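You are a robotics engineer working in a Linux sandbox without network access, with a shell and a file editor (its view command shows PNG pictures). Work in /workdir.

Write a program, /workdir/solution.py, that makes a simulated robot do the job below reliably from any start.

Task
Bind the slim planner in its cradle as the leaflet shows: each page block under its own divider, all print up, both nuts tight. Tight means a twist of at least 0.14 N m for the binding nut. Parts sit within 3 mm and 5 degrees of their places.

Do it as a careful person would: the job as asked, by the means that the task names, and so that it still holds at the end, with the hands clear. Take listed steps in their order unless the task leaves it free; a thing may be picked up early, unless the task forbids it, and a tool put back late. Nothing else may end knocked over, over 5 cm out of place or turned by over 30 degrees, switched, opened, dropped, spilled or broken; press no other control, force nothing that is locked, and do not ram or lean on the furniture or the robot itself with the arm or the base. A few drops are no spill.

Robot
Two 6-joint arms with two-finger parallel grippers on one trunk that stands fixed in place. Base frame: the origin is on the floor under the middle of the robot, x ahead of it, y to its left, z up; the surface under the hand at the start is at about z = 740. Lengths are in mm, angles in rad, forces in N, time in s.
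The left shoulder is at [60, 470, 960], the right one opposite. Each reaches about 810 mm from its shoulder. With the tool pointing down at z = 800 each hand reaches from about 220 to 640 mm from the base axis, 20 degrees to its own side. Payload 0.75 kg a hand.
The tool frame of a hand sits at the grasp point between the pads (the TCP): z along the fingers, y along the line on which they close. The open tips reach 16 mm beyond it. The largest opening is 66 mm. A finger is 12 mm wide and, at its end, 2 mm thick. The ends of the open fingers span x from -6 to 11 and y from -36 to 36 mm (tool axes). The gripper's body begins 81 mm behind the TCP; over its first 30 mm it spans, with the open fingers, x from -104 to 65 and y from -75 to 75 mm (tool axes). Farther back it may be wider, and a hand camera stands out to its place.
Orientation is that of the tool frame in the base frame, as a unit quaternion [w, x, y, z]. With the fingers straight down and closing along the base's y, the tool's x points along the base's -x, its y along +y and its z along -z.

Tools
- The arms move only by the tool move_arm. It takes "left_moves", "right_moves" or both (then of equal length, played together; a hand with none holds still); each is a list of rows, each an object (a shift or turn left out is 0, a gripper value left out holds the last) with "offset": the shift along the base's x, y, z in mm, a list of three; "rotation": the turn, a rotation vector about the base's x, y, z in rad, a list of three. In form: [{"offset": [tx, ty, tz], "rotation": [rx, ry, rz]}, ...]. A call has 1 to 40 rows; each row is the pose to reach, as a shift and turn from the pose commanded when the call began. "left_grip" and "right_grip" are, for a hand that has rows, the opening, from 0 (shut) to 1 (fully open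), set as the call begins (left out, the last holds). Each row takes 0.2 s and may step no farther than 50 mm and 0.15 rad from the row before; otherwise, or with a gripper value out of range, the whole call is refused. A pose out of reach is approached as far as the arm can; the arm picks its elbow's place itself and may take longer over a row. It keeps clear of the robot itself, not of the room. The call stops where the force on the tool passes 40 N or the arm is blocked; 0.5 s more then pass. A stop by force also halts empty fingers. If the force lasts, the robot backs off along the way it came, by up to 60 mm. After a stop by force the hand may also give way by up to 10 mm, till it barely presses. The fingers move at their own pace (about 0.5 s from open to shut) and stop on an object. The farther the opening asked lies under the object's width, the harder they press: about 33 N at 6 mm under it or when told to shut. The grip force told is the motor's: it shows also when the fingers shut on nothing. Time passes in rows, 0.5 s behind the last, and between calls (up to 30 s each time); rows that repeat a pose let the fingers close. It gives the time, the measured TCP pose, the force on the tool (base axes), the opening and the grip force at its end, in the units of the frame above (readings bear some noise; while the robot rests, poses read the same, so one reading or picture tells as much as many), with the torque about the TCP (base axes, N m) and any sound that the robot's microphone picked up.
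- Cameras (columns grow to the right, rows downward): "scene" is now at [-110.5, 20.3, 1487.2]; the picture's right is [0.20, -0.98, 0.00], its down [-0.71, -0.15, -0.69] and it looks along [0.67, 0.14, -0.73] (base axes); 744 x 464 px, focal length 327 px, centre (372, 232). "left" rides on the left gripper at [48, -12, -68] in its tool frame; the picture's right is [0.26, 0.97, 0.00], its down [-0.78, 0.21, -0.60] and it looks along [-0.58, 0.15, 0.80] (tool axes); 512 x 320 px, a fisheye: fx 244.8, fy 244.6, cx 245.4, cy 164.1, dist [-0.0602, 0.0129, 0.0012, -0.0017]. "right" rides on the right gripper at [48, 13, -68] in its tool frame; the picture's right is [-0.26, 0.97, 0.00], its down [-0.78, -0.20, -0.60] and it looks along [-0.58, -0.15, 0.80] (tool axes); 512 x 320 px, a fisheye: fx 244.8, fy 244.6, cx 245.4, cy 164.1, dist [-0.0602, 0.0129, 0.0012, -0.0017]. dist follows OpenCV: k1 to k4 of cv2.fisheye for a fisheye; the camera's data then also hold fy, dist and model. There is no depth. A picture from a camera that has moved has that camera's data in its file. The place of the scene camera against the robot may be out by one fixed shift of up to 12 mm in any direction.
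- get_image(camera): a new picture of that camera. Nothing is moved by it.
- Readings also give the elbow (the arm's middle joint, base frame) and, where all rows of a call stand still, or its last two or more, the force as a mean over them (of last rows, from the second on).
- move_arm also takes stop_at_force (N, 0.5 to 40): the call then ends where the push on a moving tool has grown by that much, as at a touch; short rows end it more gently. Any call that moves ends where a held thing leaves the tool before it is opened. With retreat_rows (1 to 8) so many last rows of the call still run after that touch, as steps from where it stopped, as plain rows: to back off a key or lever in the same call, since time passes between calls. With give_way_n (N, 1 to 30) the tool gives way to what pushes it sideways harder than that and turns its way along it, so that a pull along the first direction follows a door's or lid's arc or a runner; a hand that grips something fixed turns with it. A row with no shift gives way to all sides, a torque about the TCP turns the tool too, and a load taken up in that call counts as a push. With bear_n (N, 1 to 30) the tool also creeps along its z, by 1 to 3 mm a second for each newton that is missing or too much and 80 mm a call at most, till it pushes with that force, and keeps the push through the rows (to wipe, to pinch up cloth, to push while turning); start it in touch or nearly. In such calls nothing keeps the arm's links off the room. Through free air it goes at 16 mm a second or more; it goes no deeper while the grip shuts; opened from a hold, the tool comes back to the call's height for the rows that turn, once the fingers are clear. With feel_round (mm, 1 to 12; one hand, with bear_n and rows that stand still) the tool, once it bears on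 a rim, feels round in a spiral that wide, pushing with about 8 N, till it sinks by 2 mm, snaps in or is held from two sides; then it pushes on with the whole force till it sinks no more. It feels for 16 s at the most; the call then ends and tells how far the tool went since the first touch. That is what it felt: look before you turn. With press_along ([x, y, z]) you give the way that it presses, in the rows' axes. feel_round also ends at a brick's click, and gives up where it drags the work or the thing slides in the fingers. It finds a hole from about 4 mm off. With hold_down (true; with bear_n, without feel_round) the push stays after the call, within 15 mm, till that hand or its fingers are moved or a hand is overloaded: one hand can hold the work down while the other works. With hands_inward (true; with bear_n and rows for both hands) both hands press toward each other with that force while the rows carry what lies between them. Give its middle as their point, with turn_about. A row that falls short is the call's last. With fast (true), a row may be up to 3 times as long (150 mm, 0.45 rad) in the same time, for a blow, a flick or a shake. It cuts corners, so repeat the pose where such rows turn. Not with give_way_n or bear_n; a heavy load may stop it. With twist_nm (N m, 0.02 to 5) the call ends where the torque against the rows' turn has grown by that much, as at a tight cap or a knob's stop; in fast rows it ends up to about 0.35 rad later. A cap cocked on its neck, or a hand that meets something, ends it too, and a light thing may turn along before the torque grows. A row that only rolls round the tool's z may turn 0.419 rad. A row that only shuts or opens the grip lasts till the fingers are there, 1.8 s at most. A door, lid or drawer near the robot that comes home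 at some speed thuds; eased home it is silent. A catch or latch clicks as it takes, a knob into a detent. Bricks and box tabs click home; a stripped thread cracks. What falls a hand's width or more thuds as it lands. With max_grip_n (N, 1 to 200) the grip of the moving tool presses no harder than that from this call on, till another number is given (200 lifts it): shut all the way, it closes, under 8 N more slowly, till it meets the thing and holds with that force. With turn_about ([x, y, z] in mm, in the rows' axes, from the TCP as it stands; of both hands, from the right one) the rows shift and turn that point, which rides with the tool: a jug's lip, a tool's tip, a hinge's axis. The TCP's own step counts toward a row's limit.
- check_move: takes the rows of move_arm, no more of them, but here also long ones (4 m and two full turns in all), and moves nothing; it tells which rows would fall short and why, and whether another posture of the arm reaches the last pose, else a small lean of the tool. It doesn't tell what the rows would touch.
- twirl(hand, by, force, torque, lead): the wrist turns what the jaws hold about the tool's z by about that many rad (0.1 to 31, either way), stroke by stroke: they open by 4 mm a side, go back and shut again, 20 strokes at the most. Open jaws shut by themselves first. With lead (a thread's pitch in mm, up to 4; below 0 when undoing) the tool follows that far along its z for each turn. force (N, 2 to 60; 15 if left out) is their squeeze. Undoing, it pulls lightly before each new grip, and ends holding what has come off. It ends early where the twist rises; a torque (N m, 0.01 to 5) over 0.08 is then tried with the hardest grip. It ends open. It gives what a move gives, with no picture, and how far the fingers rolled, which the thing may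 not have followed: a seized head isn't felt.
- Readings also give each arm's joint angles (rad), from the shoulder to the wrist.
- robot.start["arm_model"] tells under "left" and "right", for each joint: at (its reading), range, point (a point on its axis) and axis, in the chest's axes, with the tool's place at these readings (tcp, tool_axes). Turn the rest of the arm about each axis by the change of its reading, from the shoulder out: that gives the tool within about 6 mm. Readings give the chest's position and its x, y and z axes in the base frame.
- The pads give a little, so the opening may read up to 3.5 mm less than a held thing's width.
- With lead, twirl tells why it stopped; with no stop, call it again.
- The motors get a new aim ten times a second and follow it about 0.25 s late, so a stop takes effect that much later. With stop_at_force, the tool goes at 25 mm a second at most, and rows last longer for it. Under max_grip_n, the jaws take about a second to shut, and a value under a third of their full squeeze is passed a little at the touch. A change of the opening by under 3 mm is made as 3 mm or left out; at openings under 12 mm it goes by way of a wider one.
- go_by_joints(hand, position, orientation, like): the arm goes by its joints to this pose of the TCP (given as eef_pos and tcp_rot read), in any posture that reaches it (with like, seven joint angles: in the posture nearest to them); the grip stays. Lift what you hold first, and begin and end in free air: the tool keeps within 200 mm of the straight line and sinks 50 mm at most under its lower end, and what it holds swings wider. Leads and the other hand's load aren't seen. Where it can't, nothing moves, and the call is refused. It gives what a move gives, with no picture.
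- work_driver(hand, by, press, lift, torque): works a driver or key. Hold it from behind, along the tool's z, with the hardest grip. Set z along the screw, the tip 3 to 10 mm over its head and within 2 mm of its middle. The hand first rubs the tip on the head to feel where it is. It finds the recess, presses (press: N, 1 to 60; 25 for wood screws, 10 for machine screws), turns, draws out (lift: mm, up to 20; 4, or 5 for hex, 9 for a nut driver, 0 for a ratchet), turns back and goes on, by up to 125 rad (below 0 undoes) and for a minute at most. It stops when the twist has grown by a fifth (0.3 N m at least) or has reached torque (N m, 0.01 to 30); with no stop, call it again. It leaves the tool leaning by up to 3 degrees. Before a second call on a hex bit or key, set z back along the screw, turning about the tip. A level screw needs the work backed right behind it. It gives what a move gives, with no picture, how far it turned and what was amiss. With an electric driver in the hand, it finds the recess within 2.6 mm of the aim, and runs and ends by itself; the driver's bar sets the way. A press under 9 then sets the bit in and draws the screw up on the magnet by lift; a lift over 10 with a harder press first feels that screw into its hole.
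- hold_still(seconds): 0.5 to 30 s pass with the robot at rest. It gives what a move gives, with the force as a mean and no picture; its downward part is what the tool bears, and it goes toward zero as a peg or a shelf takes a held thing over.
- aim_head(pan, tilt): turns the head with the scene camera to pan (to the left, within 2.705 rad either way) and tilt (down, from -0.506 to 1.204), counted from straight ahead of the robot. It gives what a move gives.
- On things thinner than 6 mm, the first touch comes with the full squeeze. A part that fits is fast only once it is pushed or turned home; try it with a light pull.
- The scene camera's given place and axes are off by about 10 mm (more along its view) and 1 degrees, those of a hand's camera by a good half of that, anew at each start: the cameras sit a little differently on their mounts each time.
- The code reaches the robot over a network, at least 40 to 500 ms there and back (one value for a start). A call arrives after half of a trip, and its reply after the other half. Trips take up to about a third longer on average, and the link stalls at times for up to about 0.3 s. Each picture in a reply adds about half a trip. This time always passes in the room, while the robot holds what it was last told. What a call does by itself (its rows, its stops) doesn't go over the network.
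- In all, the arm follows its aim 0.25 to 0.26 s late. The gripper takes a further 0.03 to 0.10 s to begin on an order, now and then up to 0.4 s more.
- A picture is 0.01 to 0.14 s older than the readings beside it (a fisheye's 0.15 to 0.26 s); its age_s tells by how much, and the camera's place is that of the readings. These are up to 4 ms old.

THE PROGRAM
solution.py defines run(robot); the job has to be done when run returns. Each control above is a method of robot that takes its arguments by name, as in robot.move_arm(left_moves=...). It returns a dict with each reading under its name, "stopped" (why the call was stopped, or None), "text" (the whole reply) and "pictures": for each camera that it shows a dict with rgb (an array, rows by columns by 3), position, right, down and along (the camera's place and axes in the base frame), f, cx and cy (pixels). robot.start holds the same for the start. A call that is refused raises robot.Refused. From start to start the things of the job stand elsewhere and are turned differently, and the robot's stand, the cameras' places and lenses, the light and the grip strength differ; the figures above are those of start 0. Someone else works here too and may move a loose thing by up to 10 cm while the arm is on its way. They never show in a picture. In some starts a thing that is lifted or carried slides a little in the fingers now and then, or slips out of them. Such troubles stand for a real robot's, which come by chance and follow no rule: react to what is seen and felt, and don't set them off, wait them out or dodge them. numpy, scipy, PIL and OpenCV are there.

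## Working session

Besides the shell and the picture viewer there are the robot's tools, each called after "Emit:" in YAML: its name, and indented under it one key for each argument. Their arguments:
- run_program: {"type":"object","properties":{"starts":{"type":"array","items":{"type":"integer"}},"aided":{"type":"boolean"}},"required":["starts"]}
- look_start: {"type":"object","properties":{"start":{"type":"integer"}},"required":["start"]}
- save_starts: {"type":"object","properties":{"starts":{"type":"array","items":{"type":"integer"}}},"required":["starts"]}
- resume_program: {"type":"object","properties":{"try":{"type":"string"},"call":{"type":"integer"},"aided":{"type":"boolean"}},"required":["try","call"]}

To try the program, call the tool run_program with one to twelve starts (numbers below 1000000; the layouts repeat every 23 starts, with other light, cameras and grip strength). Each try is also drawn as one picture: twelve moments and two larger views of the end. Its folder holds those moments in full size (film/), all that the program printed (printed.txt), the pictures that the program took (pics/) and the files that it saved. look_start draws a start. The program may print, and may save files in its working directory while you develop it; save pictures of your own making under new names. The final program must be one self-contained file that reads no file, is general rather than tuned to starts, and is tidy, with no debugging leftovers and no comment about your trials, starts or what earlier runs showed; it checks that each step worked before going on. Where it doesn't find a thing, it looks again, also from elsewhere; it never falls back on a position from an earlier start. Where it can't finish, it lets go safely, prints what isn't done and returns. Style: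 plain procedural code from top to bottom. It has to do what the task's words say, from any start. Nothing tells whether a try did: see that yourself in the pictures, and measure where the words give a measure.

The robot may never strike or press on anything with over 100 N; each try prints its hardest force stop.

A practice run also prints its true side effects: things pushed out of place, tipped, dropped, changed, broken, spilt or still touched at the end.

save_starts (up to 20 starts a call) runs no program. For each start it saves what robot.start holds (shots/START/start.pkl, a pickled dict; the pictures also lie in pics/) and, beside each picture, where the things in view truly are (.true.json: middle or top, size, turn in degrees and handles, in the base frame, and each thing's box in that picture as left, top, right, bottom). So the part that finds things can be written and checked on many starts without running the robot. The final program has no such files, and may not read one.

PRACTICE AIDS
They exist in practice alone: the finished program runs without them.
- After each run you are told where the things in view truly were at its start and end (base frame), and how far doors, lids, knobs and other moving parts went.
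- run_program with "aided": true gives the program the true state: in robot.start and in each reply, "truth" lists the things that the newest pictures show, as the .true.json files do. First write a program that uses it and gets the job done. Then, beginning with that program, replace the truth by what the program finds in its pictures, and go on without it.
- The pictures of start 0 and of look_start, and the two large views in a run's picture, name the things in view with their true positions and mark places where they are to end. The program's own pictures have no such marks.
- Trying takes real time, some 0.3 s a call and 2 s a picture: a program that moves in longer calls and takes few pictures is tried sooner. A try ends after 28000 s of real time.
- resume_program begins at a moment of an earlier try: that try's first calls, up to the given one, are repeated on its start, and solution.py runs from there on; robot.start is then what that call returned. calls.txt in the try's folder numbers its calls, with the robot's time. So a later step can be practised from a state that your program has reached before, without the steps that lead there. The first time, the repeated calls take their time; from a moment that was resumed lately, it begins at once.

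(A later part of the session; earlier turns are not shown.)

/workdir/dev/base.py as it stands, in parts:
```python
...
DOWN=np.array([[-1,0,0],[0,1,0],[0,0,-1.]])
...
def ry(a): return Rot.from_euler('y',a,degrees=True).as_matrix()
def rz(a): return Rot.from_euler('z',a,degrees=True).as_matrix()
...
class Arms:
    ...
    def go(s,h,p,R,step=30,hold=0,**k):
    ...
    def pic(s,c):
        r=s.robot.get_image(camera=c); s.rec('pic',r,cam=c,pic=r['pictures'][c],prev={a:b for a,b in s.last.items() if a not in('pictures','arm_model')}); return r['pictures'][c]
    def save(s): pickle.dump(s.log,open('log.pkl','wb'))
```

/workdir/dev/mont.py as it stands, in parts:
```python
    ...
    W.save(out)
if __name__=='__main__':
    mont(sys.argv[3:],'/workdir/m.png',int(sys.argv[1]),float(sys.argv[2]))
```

View /workdir/m1.png

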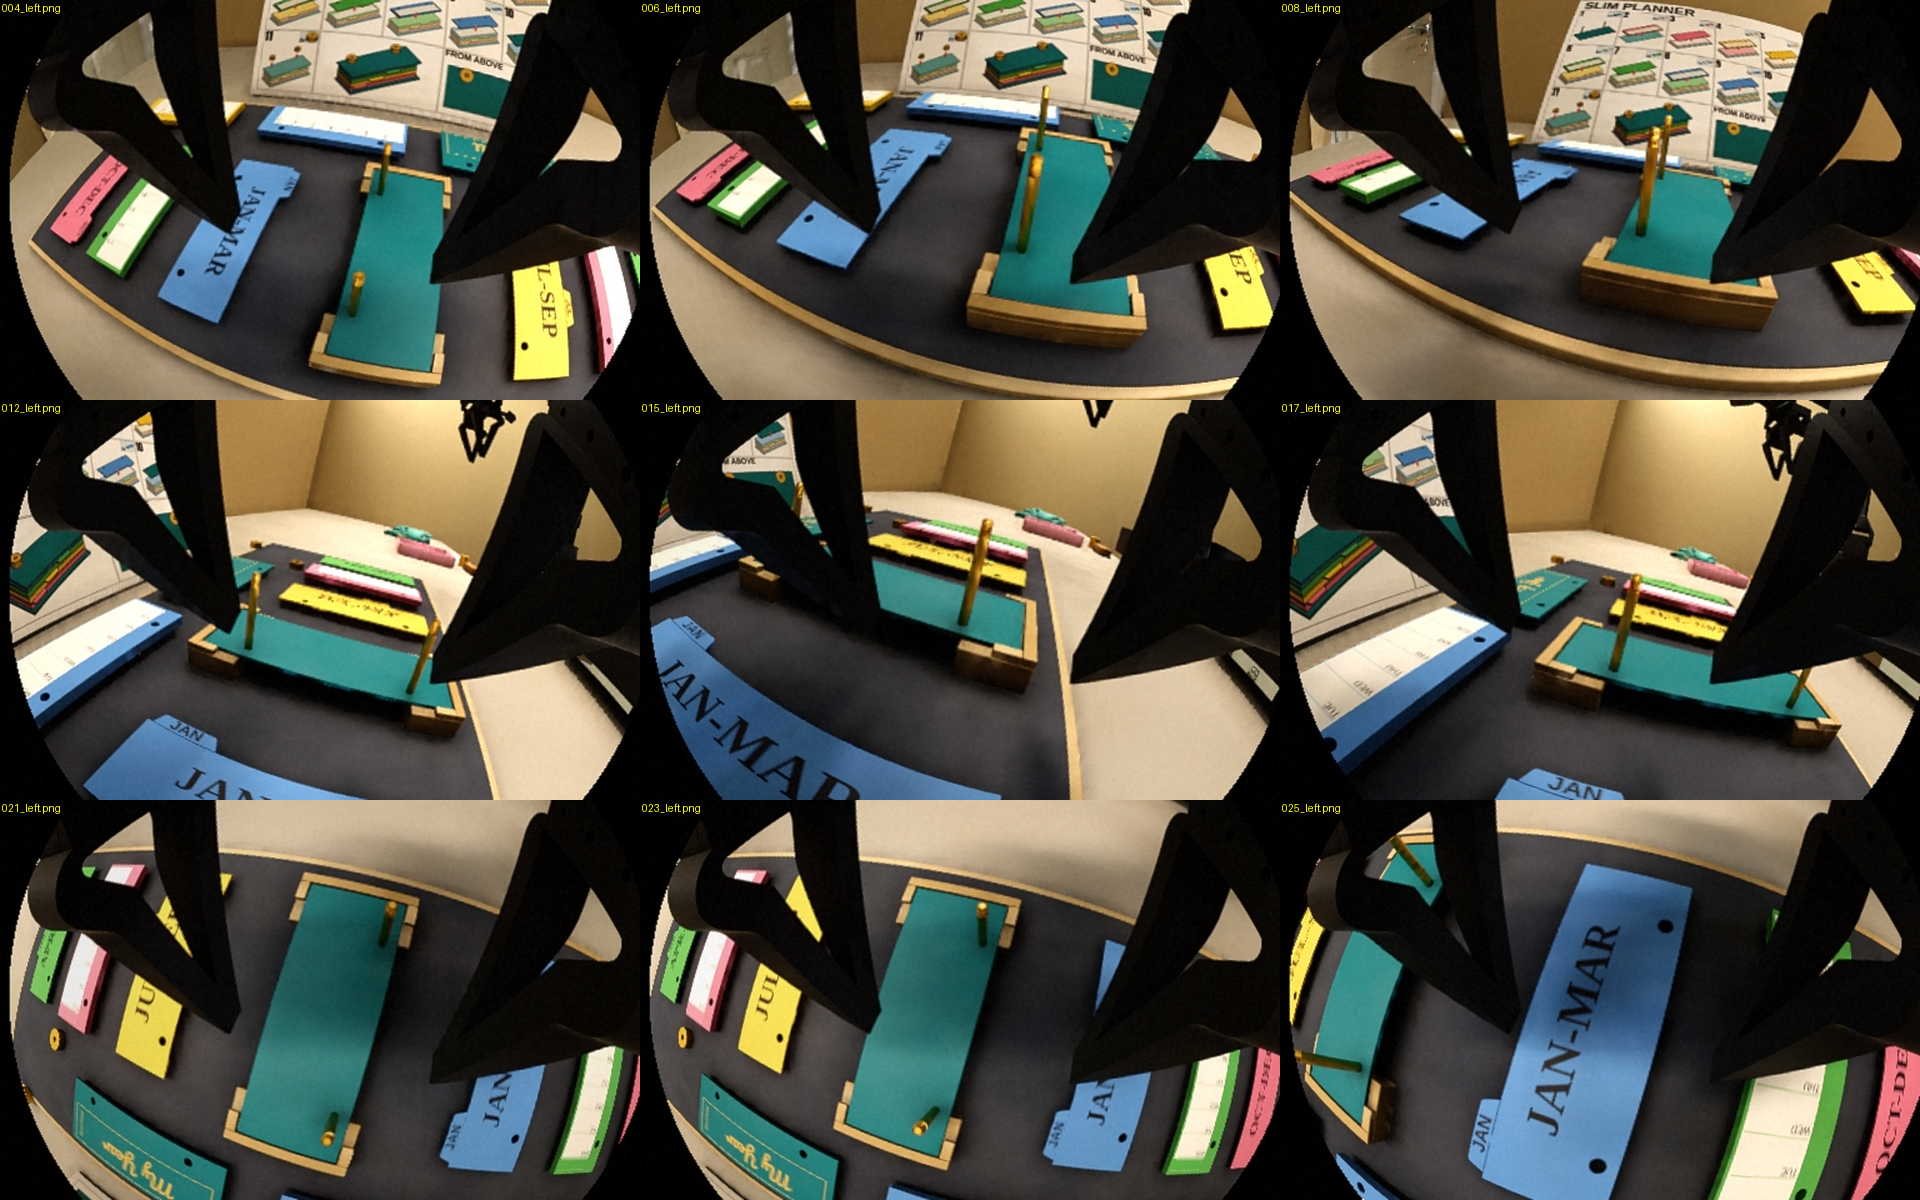

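View /workdir/m.png

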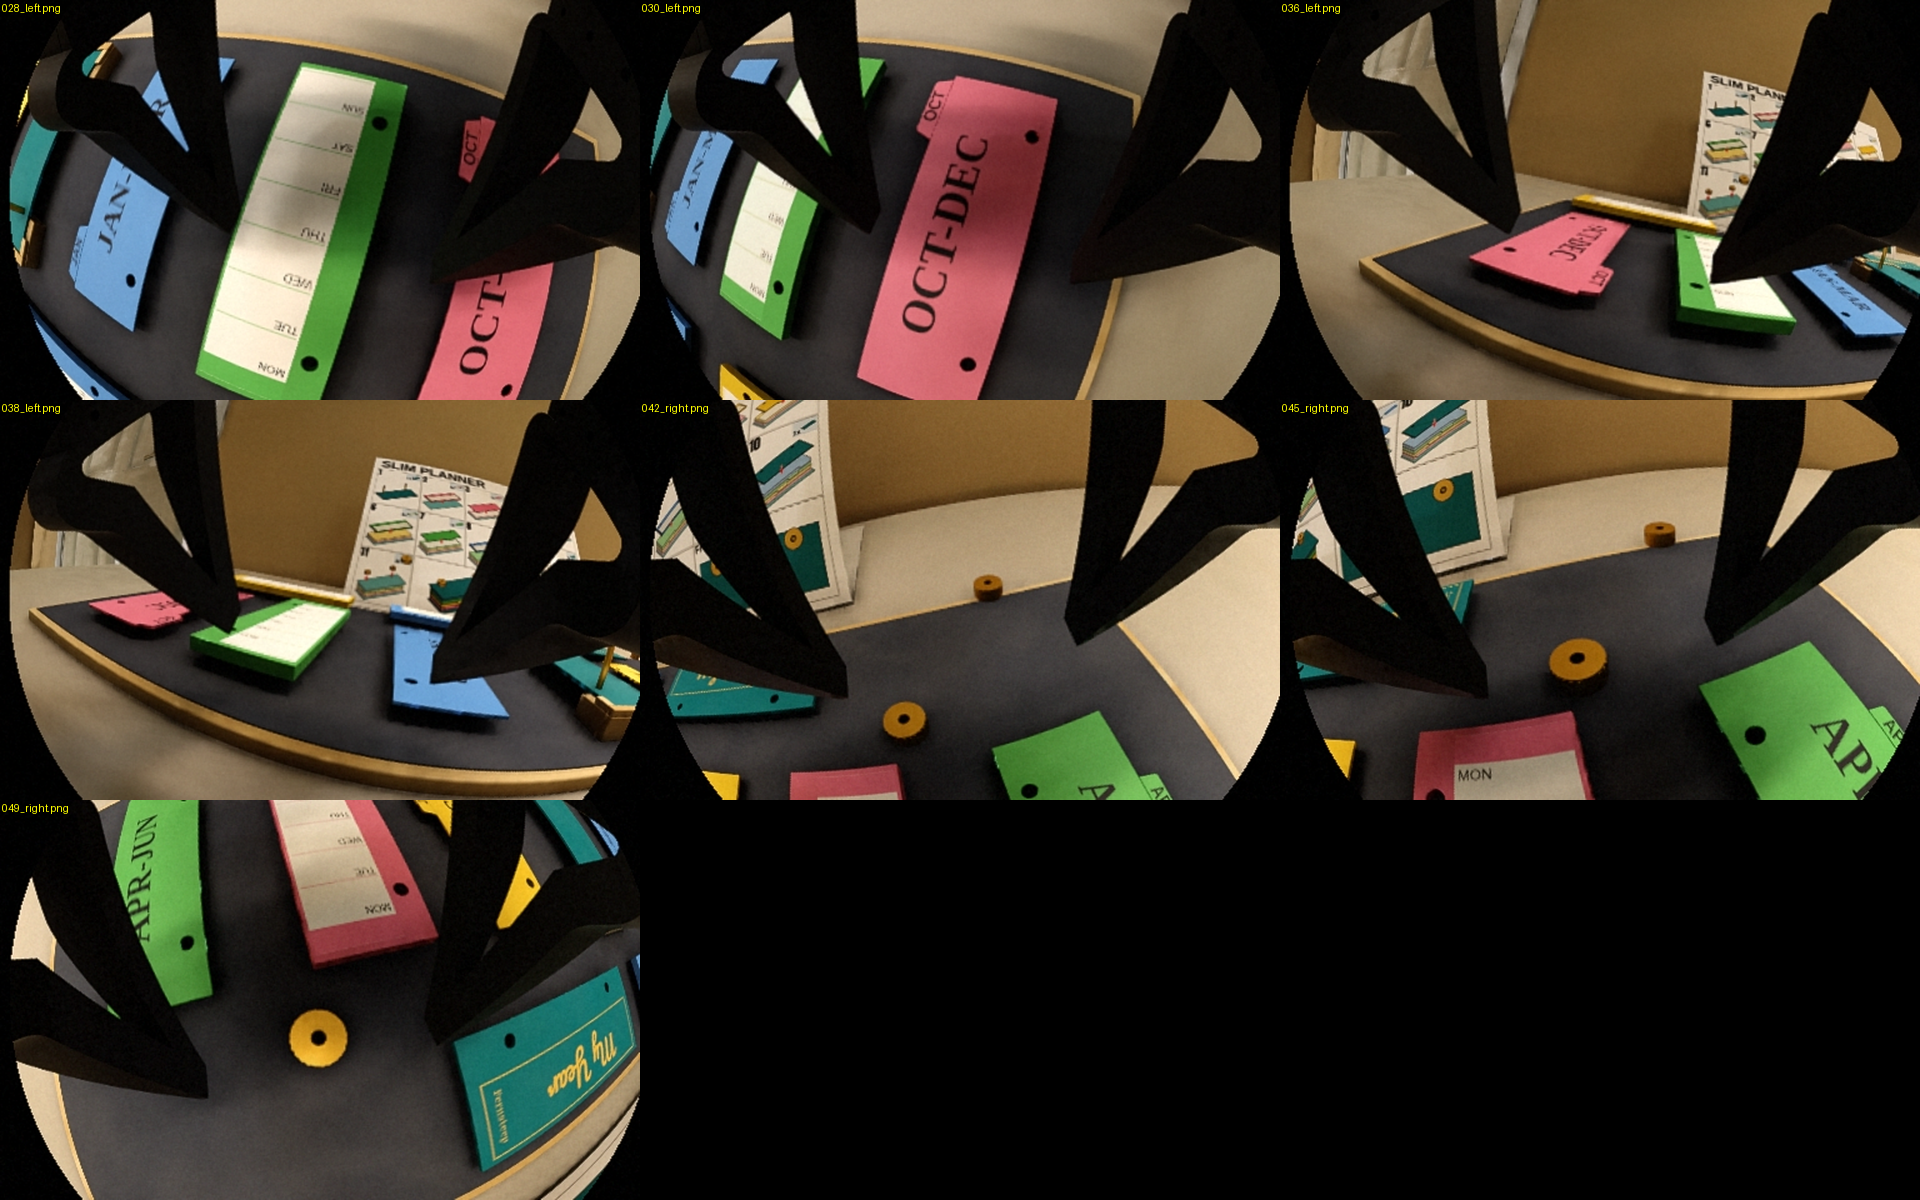

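```bash
cd /workdir; cat > dev/vis0.py <<'EOF'
import numpy as np, cv2, pickle
from scipy.spatial.transform import Rotation as Rot
from scipy.optimize import least_squares
from PIL import Image
def camT(pic):
    T=np.eye(4); R=np.array([pic['right'],pic['down'],pic['along']]).T
    u,s,v=np.linalg.svd(R); T[:3,:3]=u@v; T[:3,3]=pic['position']; return T
def tf(T,P): return np.asarray(P)@T[:3,:3].T+T[:3,3]
def inv(T):
    I=np.eye(4); I[:3,:3]=T[:3,:3].T; I[:3,3]=-T[:3,:3].T@T[:3,3]; return I
def se3(x):
    T=np.eye(4); T[:3,:3]=Rot.from_rotvec(x[3:]).as_matrix(); T[:3,3]=x[:3]; return T
def proj(pic,P):
    P=np.asarray(P,float)
    if 'dist' not in pic: return P[...,:2]/P[...,2:]*pic['f']+[pic['cx'],pic['cy']]
    r=np.hypot(P[...,0],P[...,1])+1e-9; t=np.arctan2(r,P[...,2]); k=pic['dist']; t2=t*t
    s=t*(1+t2*(k[0]+t2*(k[1]+t2*(k[2]+t2*k[3]))))/r
    return np.stack([P[...,0]*s*pic['f']+pic['cx'],P[...,1]*s*pic['fy']+pic['cy']],-1)
def rays(pic,uv):
    uv=np.asarray(uv,float)
    x=(uv[...,0]-pic['cx'])/pic['f']; y=(uv[...,1]-pic['cy'])/pic.get('fy',pic['f'])
    if 'dist' not in pic:
        d=np.stack([x,y,np.ones_like(x)],-1); return d/np.linalg.norm(d,axis=-1,keepdims=True)
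    td=np.hypot(x,y)+1e-9; t=td.copy(); k=pic['dist']
    for _ in range(12):
        t2=t*t; t=td/(1+t2*(k[0]+t2*(k[1]+t2*(k[2]+t2*k[3]))))
    s=np.sin(t)/td
    return np.stack([x*s,y*s,np.cos(t)],-1)
def onplane(pic,T,uv,z):
    d=rays(pic,uv)@T[:3,:3].T; return T[:3,3]+d*((z-T[2,3])/d[...,2])[...,None]
def ortho(pic,T,z,x0,x1,y0,y1,res=4):
    X,Y=np.meshgrid(np.arange(x1,x0,-1/res),np.arange(y1,y0,-1/res),indexing='ij')
    uv=proj(pic,tf(inv(T),np.stack([X,Y,X*0+z],-1))).astype(np.float32)
    return cv2.remap(pic['rgb'],uv[...,0],uv[...,1],cv2.INTER_CUBIC)
def loadpics(run):
    L=pickle.load(open(f'/workdir/runs/{run}/log.pkl','rb'))
    return [e for e in L if e['kind']=='pic']
EOF
python3 - <<'EOF'
import sys; sys.path.insert(0,'/workdir/dev')
from vis0 import *
P=loadpics('005_start0')
print(len(P)); print(P[6]['r']['text'], P[6]['r']['taken'])
ims=[]
for i,box in [(6,(170,10,350,310)),(8,(150,0,370,290)),(4,(200,100,300,240)),(15,(220,90,330,170))]:
    im=Image.fromarray(P[i]['pic']['rgb']).crop(box); s=3 if i in(6,8) else 6
    ims.append(im.resize((im.width*s,im.height*s),Image.BICUBIC))
W=Image.new('RGB',(sum(i.width for i in ims[:3]),900)); x=0
for i in ims[:3]: W.paste(i,(x,0)); x+=i.width
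W.save('/workdir/m.png')
EOF
```

```text
16
taken 
```

View /workdir/m.png

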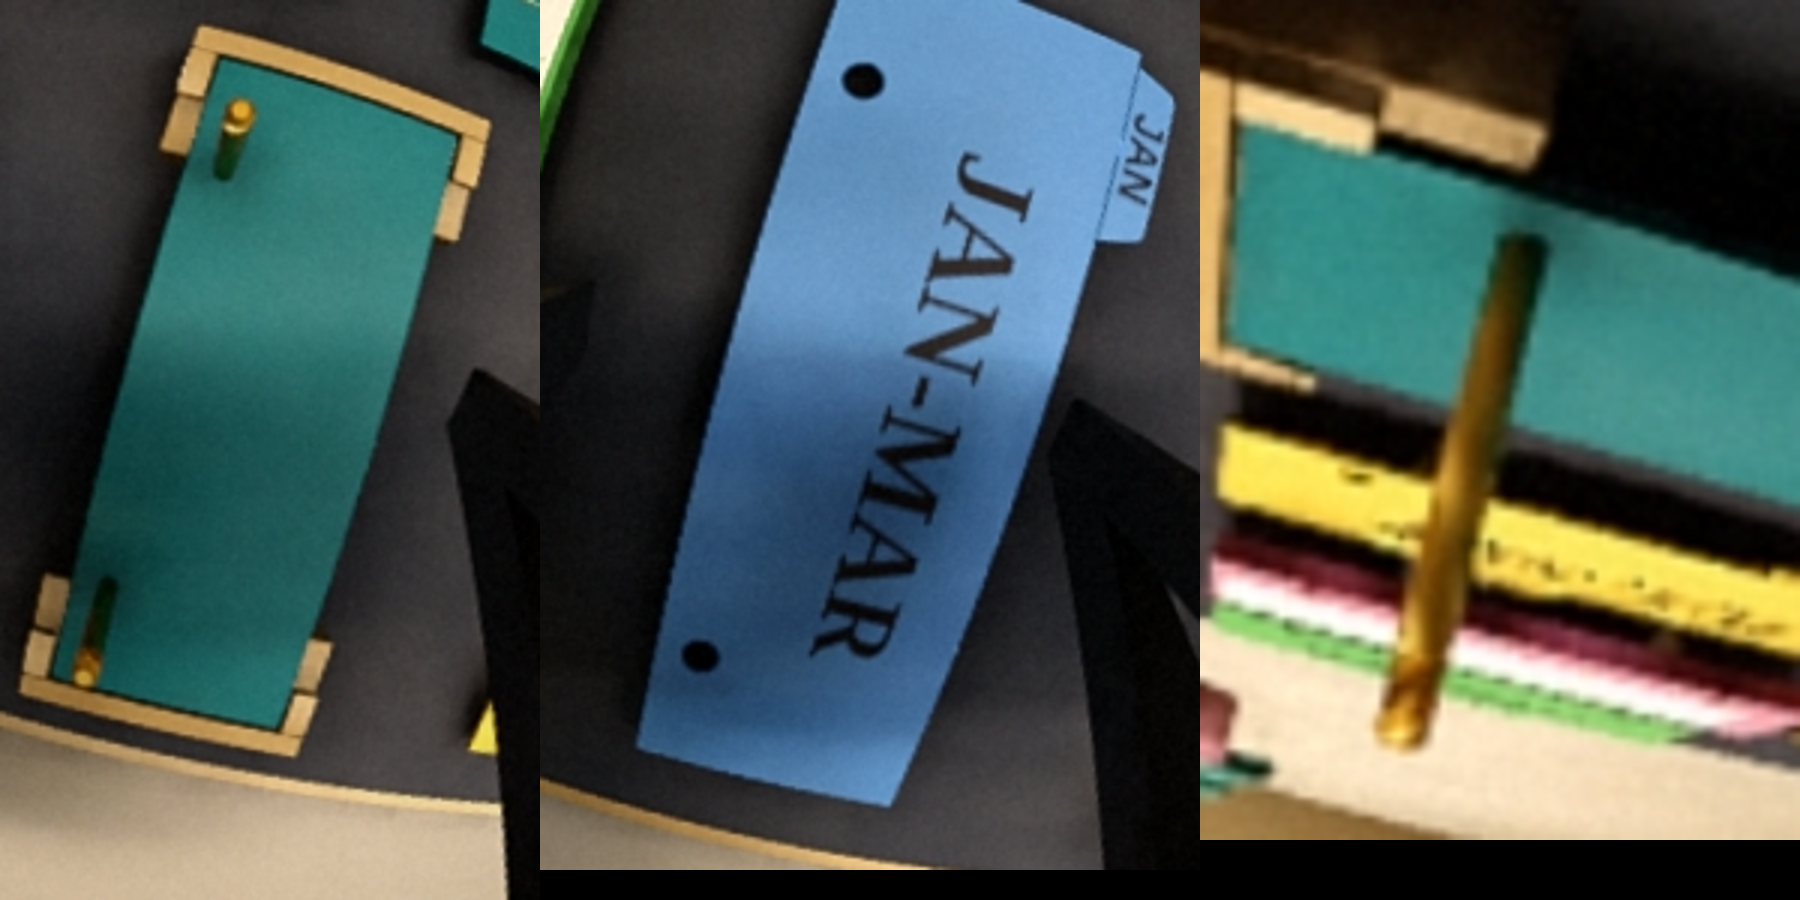

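```bash
cd /workdir; cat > dev/geo.py <<'EOF'
import sys; sys.path.insert(0,'/workdir/dev')
from vis0 import *
from scipy.ndimage import map_coordinates, gaussian_filter1d
np.set_printoptions(precision=2,suppress=True,linewidth=200)
def rect(L,W,z=0,step=2,m=2):
    P=[];N=[]
    for s in(-1,1):
        for x in np.arange(-L/2+m,L/2-m+.01,step): P.append([x,s*W/2,z]);N.append([0,s,0])
        for y in np.arange(-W/2+m,W/2-m+.01,step): P.append([s*L/2,y,z]);N.append([s,0,0])
    return np.array(P,float),np.array(N,float)
def edges(pic,img,T,P,N,w):
    a=proj(pic,tf(T,P)); t=proj(pic,tf(T,P+np.cross(N,[0,0,1])*.1))-a; o=proj(pic,tf(T,P+N*.1))-a
    n=np.stack([t[:,1],-t[:,0]],1); n/=np.linalg.norm(n,axis=1,keepdims=True); n*=np.sign((n*o).sum(1))[:,None]
    s=np.arange(-w,w+.01,.25); uv=a[:,None]+n[:,None]*s[None,:,None]
    pr=map_coordinates(img,[uv[...,1],uv[...,0]],order=1,mode='nearest')
    g=-gaussian_filter1d(pr,3,axis=1,order=1)*4
    k=g.argmax(1); ok=(k>0)&(k<len(s)-1)&(g.max(1)>6)&(a[:,0]>3)&(a[:,0]<508)&(a[:,1]>3)&(a[:,1]<316)
    k=np.clip(k,1,len(s)-2); i=np.arange(len(k)); d=(g[i,k-1]-g[i,k+1])/(2*(g[i,k-1]-2*g[i,k]+g[i,k+1])-1e-9)
    return a+n*(s[k]+d*.25)[:,None],n,ok
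def fit(pic,img,T,P,N,ws=(25,12,6,3,2)):
    for w in ws:
        e,n,ok=edges(pic,img,T,P,N,w)
        f=lambda x:((proj(pic,tf(T@se3(x),P[ok]))-e[ok])*n[ok]).sum(1)
        r=least_squares(f,np.zeros(6),loss='cauchy',f_scale=max(.3,w/6)); T=T@se3(r.x)
    return T,r.fun,ok
def chroma(pic,c):
    c=np.array(c,float); c-=c.mean(); c/=np.linalg.norm(c); return pic['rgb'].astype(np.float32)@c
def at(x,y,z,yaw=0): return se3(np.array([x,y,z,0,0,np.radians(yaw)]))
if __name__=='__main__':
    E=loadpics('005_start0'); out=[]
    for i,c,L,W,O in [(6,[0,1,1],156,60,at(485,0,766)),(8,[0,.5,1],148,51,at(480,123,759)),(9,[0,1,0],148,51,at(480,213,764)),(10,[1,0,.2],148,51,at(480,303,759))]:
        pic=E[i]['pic']; C=camT(pic); P,N=rect(L,W)
        img=chroma(pic,c)
        best=None
        for dx in(-10,0,10):
          for dy in(-10,0,10):
            T,res,ok=fit(pic,img,inv(C)@O@at(dx,dy,0),P,N,(10,6,3,2))
            sc=(np.abs(res)<.5).sum()
            if best is None or sc>best[0]: best=(sc,T,res,ok)
        sc,T,res,ok=best
        Ct=O@inv(T); D=Ct@inv(C)
        print(i,sc,len(P),np.median(np.abs(res)),'cam err',Ct[:3,3]-C[:3,3],np.degrees(Rot.from_matrix(D[:3,:3]).as_rotvec()))
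        o=ortho(pic,inv(T),0,-90,90,-45,45,5).copy()
        for x in range(-90,91,10): cv2.line(o,(0,(90-x)*5),(8,(90-x)*5),(255,255,255))
        for y in range(-40,41,10): cv2.line(o,((45-y)*5,0),((45-y)*5,8),(255,255,255))
        cv2.rectangle(o,(int((45-W/2)*5),int((90-L/2)*5)),(int((45+W/2)*5),int((90+L/2)*5)),(255,0,0))
        out.append(o)
        if i!=6:
            g=ortho(pic,inv(T),0,-90,90,-45,45,5).max(2)
            for x0 in(-54,54):
                r0=(90-x0)*5; sub=g[r0-50:r0+50,110:190].astype(float); th=(np.percentile(sub,70)+sub.min())/2
                n,lab,st,cen=cv2.connectedComponentsWithStats((sub<th).astype(np.uint8))
                for k in range(1,n):
                    if st[k,4]>200: print('   hole',90-(r0-50+cen[k,1])/5,45-(110+cen[k,0])/5,'d',2*np.sqrt(st[k,4]/np.pi)/5)
    Image.fromarray(np.hstack(out)).save('/workdir/m.png')
EOF
python3 dev/geo.py
```

```text
6 209 212 0.11633762072242768 cam err [ 3.16  8.93 -2.8 ] [0.72 1.86 0.66]
8 156 194 0.06413800471196636 cam err [ 3.13  4.41 -1.34] [2.21 1.8  0.9 ]
   hole -49.97584541062801 17.42657004830918 d 6.493819655767211
   hole 49.88476312419974 17.35877080665813 d 6.30682197128843
9 172 194 0.10379877751214481 cam err [ 2.17  2.13 -1.17] [3.3  1.66 0.93]
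   hole -50.13987730061348 17.44192229038855 d 7.0575584297998954
   hole 50.09398496240601 17.26791979949875 d 6.375092647793159
10 158 194 0.07612036899954498 cam err [ 1.94  3.81 -2.1 ] [1.98 1.97 0.95]
   hole -49.85846153846154 17.333589743589744 d 6.30278301988392
   hole 49.91251682368775 17.27886944818304 d 6.151477811837497
```

View /workdir/m.png

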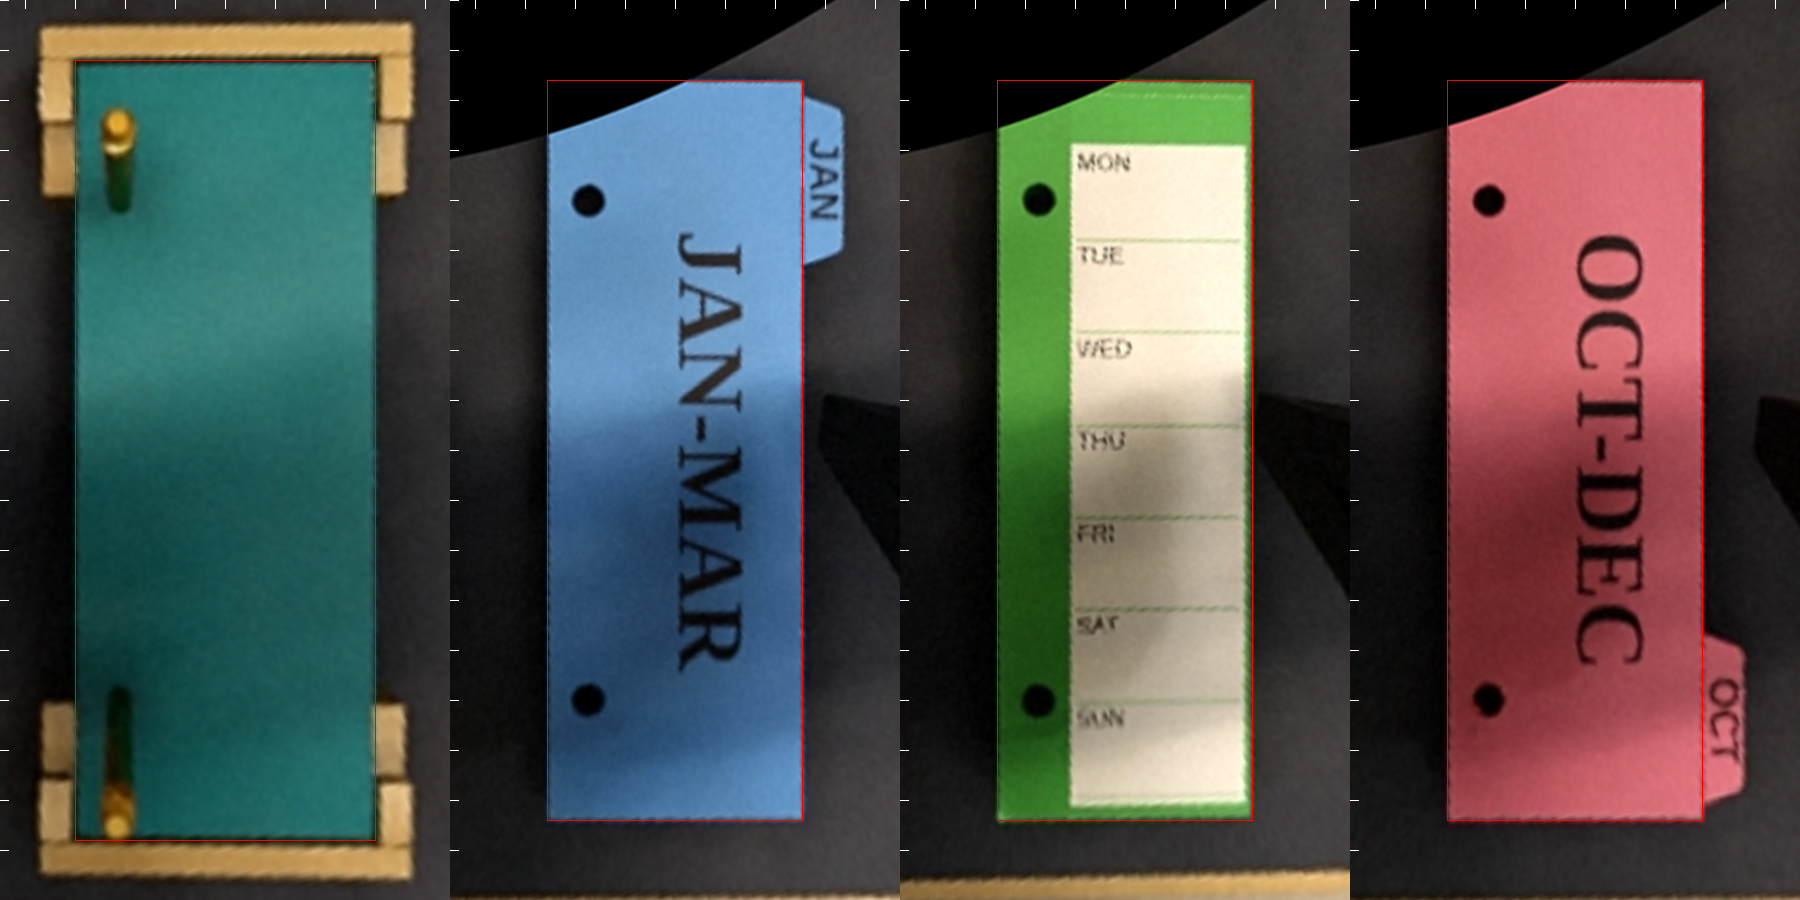

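```bash
cd /workdir; cat > dev/exp.py <<'EOF'
def run(robot):
    A=Arms(robot); rng=np.random.default_rng(0)
    A.go('right',[350,-330,1000],DOWN)
    h='left'
    A.go(h,[450,150,920],rz(-90)@DOWN)
    R=ry(-25)@rz(-179)@DOWN; p=np.array([485,0,860.])
    A.go(h,p,R); A.pic(h)
    for i in range(6): A.go(h,p,R); A.pic(h)
    for i in range(4): A.go(h,p,R,hold=4); A.pic(h)
    for ax in range(3):
        for d in list(range(1,9))+list(range(7,-9,-1))+list(range(-7,1)):
            A.go(h,p+np.eye(3)[ax]*d*(2 if ax==2 else 1),R); A.pic(h)
    for i in range(30):
        A.go(h,p+rng.uniform(-15,15,3),Rot.from_rotvec(rng.uniform(-.06,.06,3)).as_matrix()@R); A.pic(h)
    A.save()
EOF
cat dev/base.py dev/exp.py > solution.py
```

```text
(no output)
```

Emit:
run_program:
  starts: [1]
  aided: true

```text
start 1: the program ran to its end; ended at 146 s after 275 calls; force stops 0; side effects: none; picture: runs/006_start1/film.png
truly, at the start (base frame, mm): page block middle [480.0, -207.0, 760.0], turned -90.0 degrees; tab divider middle [480.0, 299.0, 758.0], turned -90.0 degrees; page block middle [622.0, 270.0, 760.0], turned 0.0 degrees; tab divider middle [480.0, -121.0, 758.0], turned -90.0 degrees; page block middle [480.0, 213.0, 760.0], turned -90.0 degrees; tab divider middle [480.0, -301.0, 758.0], turned -90.0 degrees; page block middle [622.0, 80.0, 760.0], turned 0.0 degrees; tab divider middle [480.0, 119.0, 758.0], turned -90.0 degrees; planner front cover middle [625.0, -110.0, 758.0], turned 0.0 degrees; binding nut middle [690.0, -309.0, 745.0], turned 85.0 degrees; binding nut middle [519.0, -358.0, 754.0], turned 116.0 degrees; planner back cover middle [485.0, 0.0, 788.0], turned -90.0 degrees; binding board middle [525.0, 0.0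, 753.0], turned -90.0 degrees
truly, at the end (base frame, mm): page block middle [480.0, -207.0, 760.0], turned -90.0 degrees; tab divider middle [480.0, 299.0, 758.0], turned -90.0 degrees; page block middle [622.0, 270.0, 760.0], turned 0.0 degrees; tab divider middle [480.0, -121.0, 758.0], turned -90.0 degrees; page block middle [480.0, 213.0, 760.0], turned -90.0 degrees; tab divider middle [480.0, -301.0, 758.0], turned -90.0 degrees; page block middle [622.0, 80.0, 760.0], turned 0.0 degrees; tab divider middle [480.0, 119.0, 758.0], turned -90.0 degrees; planner front cover middle [625.0, -110.0, 758.0], turned 0.0 degrees; binding nut middle [690.0, -309.0, 745.0], turned 85.0 degrees; binding nut middle [519.0, -358.0, 754.0], turned 116.0 degrees; planner back cover middle [485.0, 0.0, 788.0], turned -90.0 degrees; binding board middle [525.0, 0.0, 753.0], turned -90.0 degrees; planner leaflet middle [798.0, -2.0, 873.0], turned -91.0 degrees
unreachable left [488.46155334  -3.48967337 874.91629807]
```

```bash
cd /workdir; cat > dev/an1.py <<'EOF'
import sys; sys.path.insert(0,'/workdir/dev')
from geo import *
from base import *
E=loadpics('006_start1'); P,N=rect(156,60); O=at(485,0,766); h='left'
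CAM=np.eye(4); CAM[:3,3]=[47.6,-12.7,-67.6]; M=np.array([[.256,.967,0],[-.7755,.2055,-.597],[-.577,.153,.802]]).T; u,s,v=np.linalg.svd(M); CAM[:3,:3]=u@v
D=np.eye(4); out=[]
for k,e in enumerate(E):
    pic=e['pic']; C=camT(pic); img=chroma(pic,[0,1,1]); best=None
    for dx,dy in ([(0,0)] if k else [(a,b) for a in(-10,0,10) for b in (-10,0,10)]):
        T,res,ok=fit(pic,img,inv(D@C)@O@at(dx,dy,0),P,N,(10,6,3,2,2)); sc=(np.abs(res)<.5).sum()
        if best is None or sc>best[0]: best=(sc,T,res,ok)
    sc,T,res,ok=best; Ct=O@inv(T); D=Ct@inv(C)
    Tt=Ct@inv(CAM); Tr=C@inv(CAM); pc,Rc=e['cmd'][h]
    rv=lambda A,B:np.degrees(Rot.from_matrix(A@B.T).as_rotvec())
    out.append((Tt,Tr,pc,Rc,sc))
    if k<45 or k>=107: print(k,sc,(pc-[485,0,860]).round(),'read',(Tr[:3,3]-[485,0,860]).round(1),rv(Tr[:3,:3],Rc).round(1),'true-read',(Tt[:3,3]-Tr[:3,3]).round(1),rv(Tt[:3,:3],Tr[:3,:3]).round(1), e['prev']['left_wrist_force'])
pickle.dump(out,open('/workdir/dev/an1.pkl','wb'))
EOF
python3 dev/an1.py
```

```text
0 203 [0. 0. 0.] read [-1.5  3.6 -2.9] [1.8 1.5 0.8] true-read [ -9.7 -14.7   7.1] [-0.6 -3.6 -0.9] [-7.8, 8.9, 0.1]
1 201 [0. 0. 0.] read [-1.4  3.5 -2.9] [1.8 1.4 0.7] true-read [ -9.3 -15.2   7. ] [-0.6 -3.6 -1.1] [-7.9, 10.6, -0.2]
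2 202 [0. 0. 0.] read [-0.7  3.  -2.3] [1.7 1.3 0.7] true-read [ -9.5 -15.3   6.9] [-0.7 -3.6 -1.1] [-8.9, 12.1, -0.6]
3 200 [0. 0. 0.] read [-0.7  2.8 -2.2] [1.6 1.3 0.7] true-read [ -9.6 -15.6   6.8] [-0.5 -3.6 -1.1] [-8.1, 11.7, 0.8]
4 201 [0. 0. 0.] read [-0.6  2.7 -2.1] [1.6 1.3 0.7] true-read [ -9.6 -15.6   6.8] [-0.5 -3.6 -1.1] [-8.6, 10.1, -0.2]
5 202 [0. 0. 0.] read [-0.6  2.5 -2. ] [1.6 1.3 0.7] true-read [ -9.7 -15.7   6.8] [-0.5 -3.7 -1.2] [-6.7, 9.2, 0.2]
6 201 [0. 0. 0.] read [-0.5  2.4 -2. ] [1.6 1.3 0.7] true-read [ -9.6 -15.7   6.9] [-0.5 -3.6 -1.1] [-6.6, 8.3, 1.0]
7 199 [0. 0. 0.] read [-0.6  2.1 -1.9] [1.6 1.2 0.7] true-read [ -9.7 -15.4   6.7] [-0.6 -3.7 -1.2] [-5.3, 6.6, -0.7]
8 202 [0. 0. 0.] read [-0.6  2.  -2. ] [1.6 1.2 0.7] true-read [ -9.6 -15.7   6.8] [-0.5 -3.7 -1.1] [-4.7, 5.6, 0.2]
9 201 [0. 0. 0.] read [-0.6  1.9 -2.1] [1.6 1.2 0.7] true-read [ -9.6 -15.5   6.8] [-0.6 -3.6 -1.1] [-4.1, 6.2, -0.8]
10 203 [0. 0. 0.] read [-0.5  1.8 -2.2] [1.6 1.2 0.7] true-read [ -9.3 -15.5   6.8] [-0.6 -3.5 -1.1] [-3.6, 4.9, -0.2]
11 201 [1. 0. 0.] read [-0.4  1.5 -2.3] [1.6 1.2 0.6] true-read [ -9.8 -15.2   6.9] [-0.6 -3.7 -1.1] [-7.9, 10.5, -0.9]
12 201 [2. 0. 0.] read [-0.4  1.5 -2.4] [1.6 1.2 0.6] true-read [ -9.7 -15.5   6.9] [-0.5 -3.6 -1.1] [-8.0, 10.9, -0.5]
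13 201 [3. 0. 0.] read [-0.2  1.4 -2.4] [1.7 1.2 0.4] true-read [-10.  -15.4   6.9] [-0.5 -3.7 -1.1] [-8.1, 10.8, 0.6]
14 200 [4. 0. 0.] read [-0.   1.4 -2.3] [1.6 1.2 0.5] true-read [ -9.9 -15.4   6.9] [-0.5 -3.7 -1.1] [-7.3, 9.9, 0.1]
15 202 [5. 0. 0.] read [ 1.4  1.2 -3.1] [1.7 1.2 0.4] true-read [-10.2 -15.1   7. ] [-0.6 -3.7 -1.1] [-9.6, 11.9, -0.7]
16 201 [6. 0. 0.] read [ 3.   1.1 -2.4] [1.7 1.1 0.4] true-read [-10.3 -15.1   6.7] [-0.5 -3.7 -1.1] [-8.6, 12.8, 0.0]
17 203 [7. 0. 0.] read [ 3.4  1.2 -2.2] [1.7 1.1 0.4] true-read [ -9.9 -15.1   7. ] [-0.5 -3.6 -1.1] [-9.9, 12.2, -1.0]
18 201 [8. 0. 0.] read [ 5.   1.8 -2.3] [1.7 1.1 0.4] true-read [ -9.9 -15.2   6.7] [-0.4 -3.7 -1. ] [-9.4, 12.4, -0.9]
19 201 [7. 0. 0.] read [ 5.1  1.8 -2.1] [1.7 1.2 0.4] true-read [ -9.8 -14.9   6.8] [-0.5 -3.7 -1. ] [-9.0, 13.0, -1.2]
20 200 [6. 0. 0.] read [ 5.1  1.9 -2.1] [1.7 1.1 0.5] true-read [ -9.8 -14.9   6.8] [-0.6 -3.7 -1. ] [-2.5, 4.3, 1.6]
21 202 [5. 0. 0.] read [ 4.1  3.1 -5.8] [2.  1.4 0.5] true-read [ -9.7 -15.    7. ] [-0.6 -3.7 -1.1] [1.9, -3.0, 0.6]
22 200 [4. 0. 0.] read [ 2.3  3.5 -9.5] [2.1 1.6 0.6] true-read [ -9.5 -14.9   7.1] [-0.7 -3.8 -1.1] [5.6, -7.3, 1.6]
23 201 [3. 0. 0.] read [ 2.1  3.4 -9.7] [2.1 1.6 0.6] true-read [ -9.8 -15.3   6.8] [-0.6 -3.7 -1.1] [4.9, -6.3, 0.4]
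24 201 [2. 0. 0.] read [ -0.3   3.2 -12.4] [2.3 1.8 0.6] true-read [ -9.  -15.3   7.9] [-0.7 -3.9 -1.1] [5.6, -8.6, 0.1]
25 197 [1. 0. 0.] read [ -0.5   3.3 -12.6] [2.4 1.8 0.6] true-read [ -9.6 -15.5   6.8] [-0.5 -3.9 -1.2] [5.5, -8.2, 1.2]
26 198 [0. 0. 0.] read [ -2.    3.9 -15.6] [2.6 2.  0.6] true-read [ -9.4 -15.8   7.6] [-0.6 -3.9 -1.1] [6.9, -9.8, 0.4]
27 198 [-1.  0.  0.] read [ -2.9   3.7 -16.3] [2.6 2.  0.5] true-read [ -9.7 -15.3   6.8] [-0.6 -4.  -1.2] [4.9, -8.5, -1.0]
28 199 [-2.  0.  0.] read [ -3.5   4.8 -18.5] [2.8 2.1 0.6] true-read [ -9.2 -16.1   6.9] [-0.5 -3.6 -1.2] [7.9, -10.9, -0.3]
29 191 [-3.  0.  0.] read [ -6.4   5.6 -23.8] [3.3 2.4 0.6] true-read [ -9.2 -15.7   6.7] [-0.5 -3.7 -1.2] [9.1, -12.0, -0.8]
30 195 [-4.  0.  0.] read [ -6.4   5.5 -23.6] [3.2 2.4 0.5] true-read [ -9.3 -15.4   6.7] [-0.7 -3.8 -1.2] [5.5, -7.2, -1.8]
31 193 [-5.  0.  0.] read [ -6.8   5.6 -23.7] [3.3 2.4 0.6] true-read [ -9.2 -15.5   6.6] [-0.7 -3.6 -1.3] [9.5, -12.5, -1.3]
32 189 [-6.  0.  0.] read [ -8.    5.1 -24.9] [3.3 2.5 0.5] true-read [ -8.7 -15.3   6.6] [-0.5 -3.6 -1.3] [7.2, -9.1, -0.8]
33 185 [-7.  0.  0.] read [ -9.5   6.  -27.2] [3.5 2.6 0.6] true-read [ -8.7 -16.5   7.9] [-0.5 -3.8 -1.3] [9.4, -13.6, -0.8]
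34 183 [-8.  0.  0.] read [-10.8   5.7 -27.3] [3.5 2.6 0.6] true-read [ -9.  -16.3   6.6] [-0.2 -3.7 -1.4] [11.5, -13.7, -1.4]
35 181 [-7.  0.  0.] read [-10.9   5.6 -27. ] [3.5 2.6 0.6] true-read [ -8.9 -16.3   6.5] [-0.1 -3.6 -1.4] [4.3, -6.5, -2.0]
36 182 [-6.  0.  0.] read [-10.8   5.6 -26.8] [3.5 2.6 0.6] true-read [ -8.8 -16.3   6.8] [-0.1 -3.5 -1.4] [4.2, -5.4, -1.3]
37 185 [-5.  0.  0.] read [-10.6   5.4 -26.1] [3.5 2.5 0.5] true-read [ -9.1 -16.1   6.6] [-0.2 -3.7 -1.4] [-2.7, 3.8, -2.5]
38 189 [-4.  0.  0.] read [ -8.7   3.7 -22. ] [3.1 2.2 0.4] true-read [ -9.5 -15.7   6.6] [-0.5 -3.5 -1.3] [-3.5, 4.7, -2.4]
39 194 [-3.  0.  0.] read [ -7.9   3.9 -20.6] [3.  2.1 0.4] true-read [ -9.5 -15.5   6.5] [-0.6 -3.7 -1.2] [-4.2, 5.1, -2.8]
40 199 [-2.  0.  0.] read [ -6.7   3.8 -18.7] [2.9 2.  0.4] true-read [-10.2 -15.4   6.3] [-0.7 -4.  -1.2] [-5.2, 6.0, -2.3]
41 200 [-1.  0.  0.] read [ -5.1   3.1 -15.6] [2.7 1.8 0.4] true-read [-10.  -15.2   6.4] [-0.6 -3.8 -1.3] [-4.9, 7.4, -2.2]
42 201 [0. 0. 0.] read [ -4.    1.9 -11.6] [2.5 1.6 0.4] true-read [ -9.6 -15.4   6.5] [-0.6 -3.7 -1.2] [-6.1, 8.8, -1.2]
43 200 [0. 1. 0.] read [ -4.    2.1 -11.4] [2.4 1.6 0.4] true-read [ -9.6 -15.5   6.6] [-0.6 -3.8 -1.2] [4.5, -5.6, 0.2]
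44 198 [0. 2. 0.] read [ -3.8   3.8 -15. ] [2.6 1.8 0.4] true-read [-10.  -15.9   7.1] [-0.6 -3.8 -1.2] [5.8, -10.1, -0.5]
107 199 [  4.  -7. -14.] read [  0.4  -4.4 -16.5] [ 2.   1.2 -0.1] true-read [-10.5 -13.5   7.5] [-0.3 -4.  -1.1] [-8.3, 11.1, 0.0]
108 196 [3. 7. 1.] read [ -1.6   9.7 -16.4] [2.4 1.9 0.8] true-read [ -9.3 -14.8   6.4] [-0.5 -3.9 -0.8] [2.0, -3.5, -0.8]
109 189 [ 11. -14.   7.] read [  5.2 -10.1  -1.6] [ 2.3  1.6 -0.1] true-read [ -5.6 -19.6  20.8] [-1.3 -5.3 -0.4] [-4.3, 5.3, -0.2]
110 46 [ -6.  -2. -14.] read [ -8.    2.1 -34. ] [2.5 2.  0.2] true-read [-19.8  57.7  -3.7] [  5.7 -16.4  -2.6] [8.6, -10.8, -2.5]
111 78 [ -6.  -2. -14.] read [-10.2   5.5 -38.8] [3.3 2.5 0.3] true-read [44.9 58.3 30.6] [ 7.9  5.2 -7. ] [8.6, -10.8, -2.5]
112 32 [  6.  -3. -11.] read [  3.3  -0.2 -14. ] [1.3 1.2 0.6] true-read [ -58.1   14.2 -112.6] [-51.1 -17.2  22.1] [-9.4, 12.2, 0.0]
113 3 [-0. 12. 13.] read [ -5.5  14.2 -12.7] [3.6 2.1 0.2] true-read [ -12.3   20.3 -135.8] [ -7.6 -72.9  97.4] [8.5, -11.1, -0.7]
114 2 [ 3. -5. -3.] read [ 1.6 -2.8 -6.9] [1.4 1.5 0.3] true-read [ -11.    59.5 -121.3] [  1.4 -78.8 106.6] [-8.1, 11.9, -0.6]
115 3 [-12.  10.   9.] read [-17.6  12.4 -17. ] [3.5 2.1 0.6] true-read [ 27.1 -62.  -69.8] [-62.6  17.4 107. ] [7.8, -11.7, -0.9]
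116 0 [ -5. -10.  -1.] read [-6.6 -8.7 -3.5] [1.4 1.5 0.4] true-read [  -4.8   19.7 -138.3] [-30.3 -49.4 107.7] [-7.7, 11.6, -0.5]
117 0 [ -3.  -9. -12.] read [ -5.6  -9.  -14.4] [2.  1.3 0.1] true-read [  79.3   70.4 -127.5] [  8.4 -74.1 147.5] [-8.4, 11.9, -0.1]
118 2 [-9. 13. -4.] read [-14.5  16.8 -30.1] [3.5 2.5 0.3] true-read [  -0.9   -9.6 -104.4] [ 6.5  3.2 95.2] [8.5, -10.7, -1.2]
119 11 [-2. 14. -0.] read [-6.8 14.6 -5.2] [1.4 1.6 0.4] true-read [ -23.3   -2.9 -128.8] [14.9 14.7 91.6] [-9.0, 9.5, -0.7]
120 7 [13. -1.  8.] read [10.7 -1.8  6. ] [1.3 0.9 0.1] true-read [ -61.    28.4 -158.7] [42.9 28.1 77.2] [-7.9, 11.0, -0.2]
121 2 [-3.  7.  6.] read [ -8.2  14.7 -25.5] [4.2 2.9 0.5] true-read [ -69.9   -4.6 -172.5] [16.6 33.9 48.2] [10.0, -14.0, -1.3]
122 1 [ 13.  14. -15.] read [ 11.3  13.9 -14.1] [1.4 0.9 0.3] true-read [ -69.7    6.8 -185.7] [15.  32.8 51.4] [-8.1, 10.9, 1.2]
123 1 [-11.  14.  12.] read [-14.6  20.5 -17. ] [3.5 2.7 0.4] true-read [ -66.9  -22.6 -170.2] [15.3 35.9 55.4] [7.7, -12.4, -1.6]
124 0 [ 9. 13. -7.] read [ 5.  13.8 -8.6] [1.8 1.3 0.1] true-read [ -70.  -110.5  -99.4] [-52.   78.7  33.8] [-8.8, 11.6, -0.9]
125 5 [-14.   7.   3.] read [-15.9  11.9 -21.2] [3.2 2.4 0.7] true-read [143.3 -17.9  29.8] [-121.8   13.3   63.5] [8.1, -11.9, -2.6]
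126 0 [ 8.  0. 13.] read [ 4.1  2.2 11. ] [1.7 1.  0.3] true-read [119.2  23.4 -25.2] [-121.8   13.3   63.5] [-8.6, 11.8, -1.5]
127 3 [-5. -2. 14.] read [-4.6 -0.8  9.9] [1.3 1.1 0.4] true-read [ 117.6  -36.6 -129.8] [-62.9  42.8 103.9] [2.0, -4.4, 1.1]
128 0 [ 12.  -8. -11.] read [  8.7  -6.2 -14.7] [1.6 1.4 0.3] true-read [ 68.9  55.9 -85.5] [-108.6    6.6  139.1] [-9.3, 11.3, 0.1]
129 1 [ 9.  2. -6.] read [  5.3   2.8 -24.9] [2.4 1.6 0.3] true-read [ 82.1  37.  -74.2] [-108.7    6.5  139. ] [6.4, -9.5, -0.3]
130 0 [14. -4.  2.] read [11.3 -4.6  2. ] [1.3 0.8 0.4] true-read [ 48.3  56.  -95.4] [-113.7    3.7  135.5] [-2.9, 3.3, 1.4]
131 1 [ -3.  12. -14.] read [ -6.8  17.8 -37.7] [3.1 2.6 0.3] true-read [110.5 -24.1 -42.2] [-96.2   5.4 122. ] [7.7, -9.5, -2.4]
132 4 [-15.  -4. -13.] read [-19.4   3.7 -36.7] [3.7 2.6 0.4] true-read [ 32.4  41.3 -32.2] [102.8 -92.3   9.9] [-1.6, 3.0, -0.7]
133 6 [ 13. -11.  11.] read [10.5 -9.1  8.6] [1.7 1.2 0.4] true-read [111.9  48.6 -70.5] [ 53.6 -62.3 -97.6] [-9.3, 12.7, -0.4]
134 1 [-0. 14.  8.] read [ -1.9  20.  -18.7] [3.4 2.5 0.6] true-read [-159.1  -26.8 -108. ] [ 94.9  16.5 121.4] [8.8, -11.6, -1.5]
135 0 [11.  0. -5.] read [10.9  3.1 -8.4] [1.3 1.1 1. ] true-read [-61.3  -3.   -8.4] [164.7 -11.5  10.3] [-8.0, 11.7, -0.6]
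136 0 [11.  9.  5.] read [ 8.4  9.9 -7.5] [1.8 1.4 0.3] true-read [-62.2 -16.3  -8.9] [164.7 -11.5  10.3] [-2.5, 3.1, -1.0]
```

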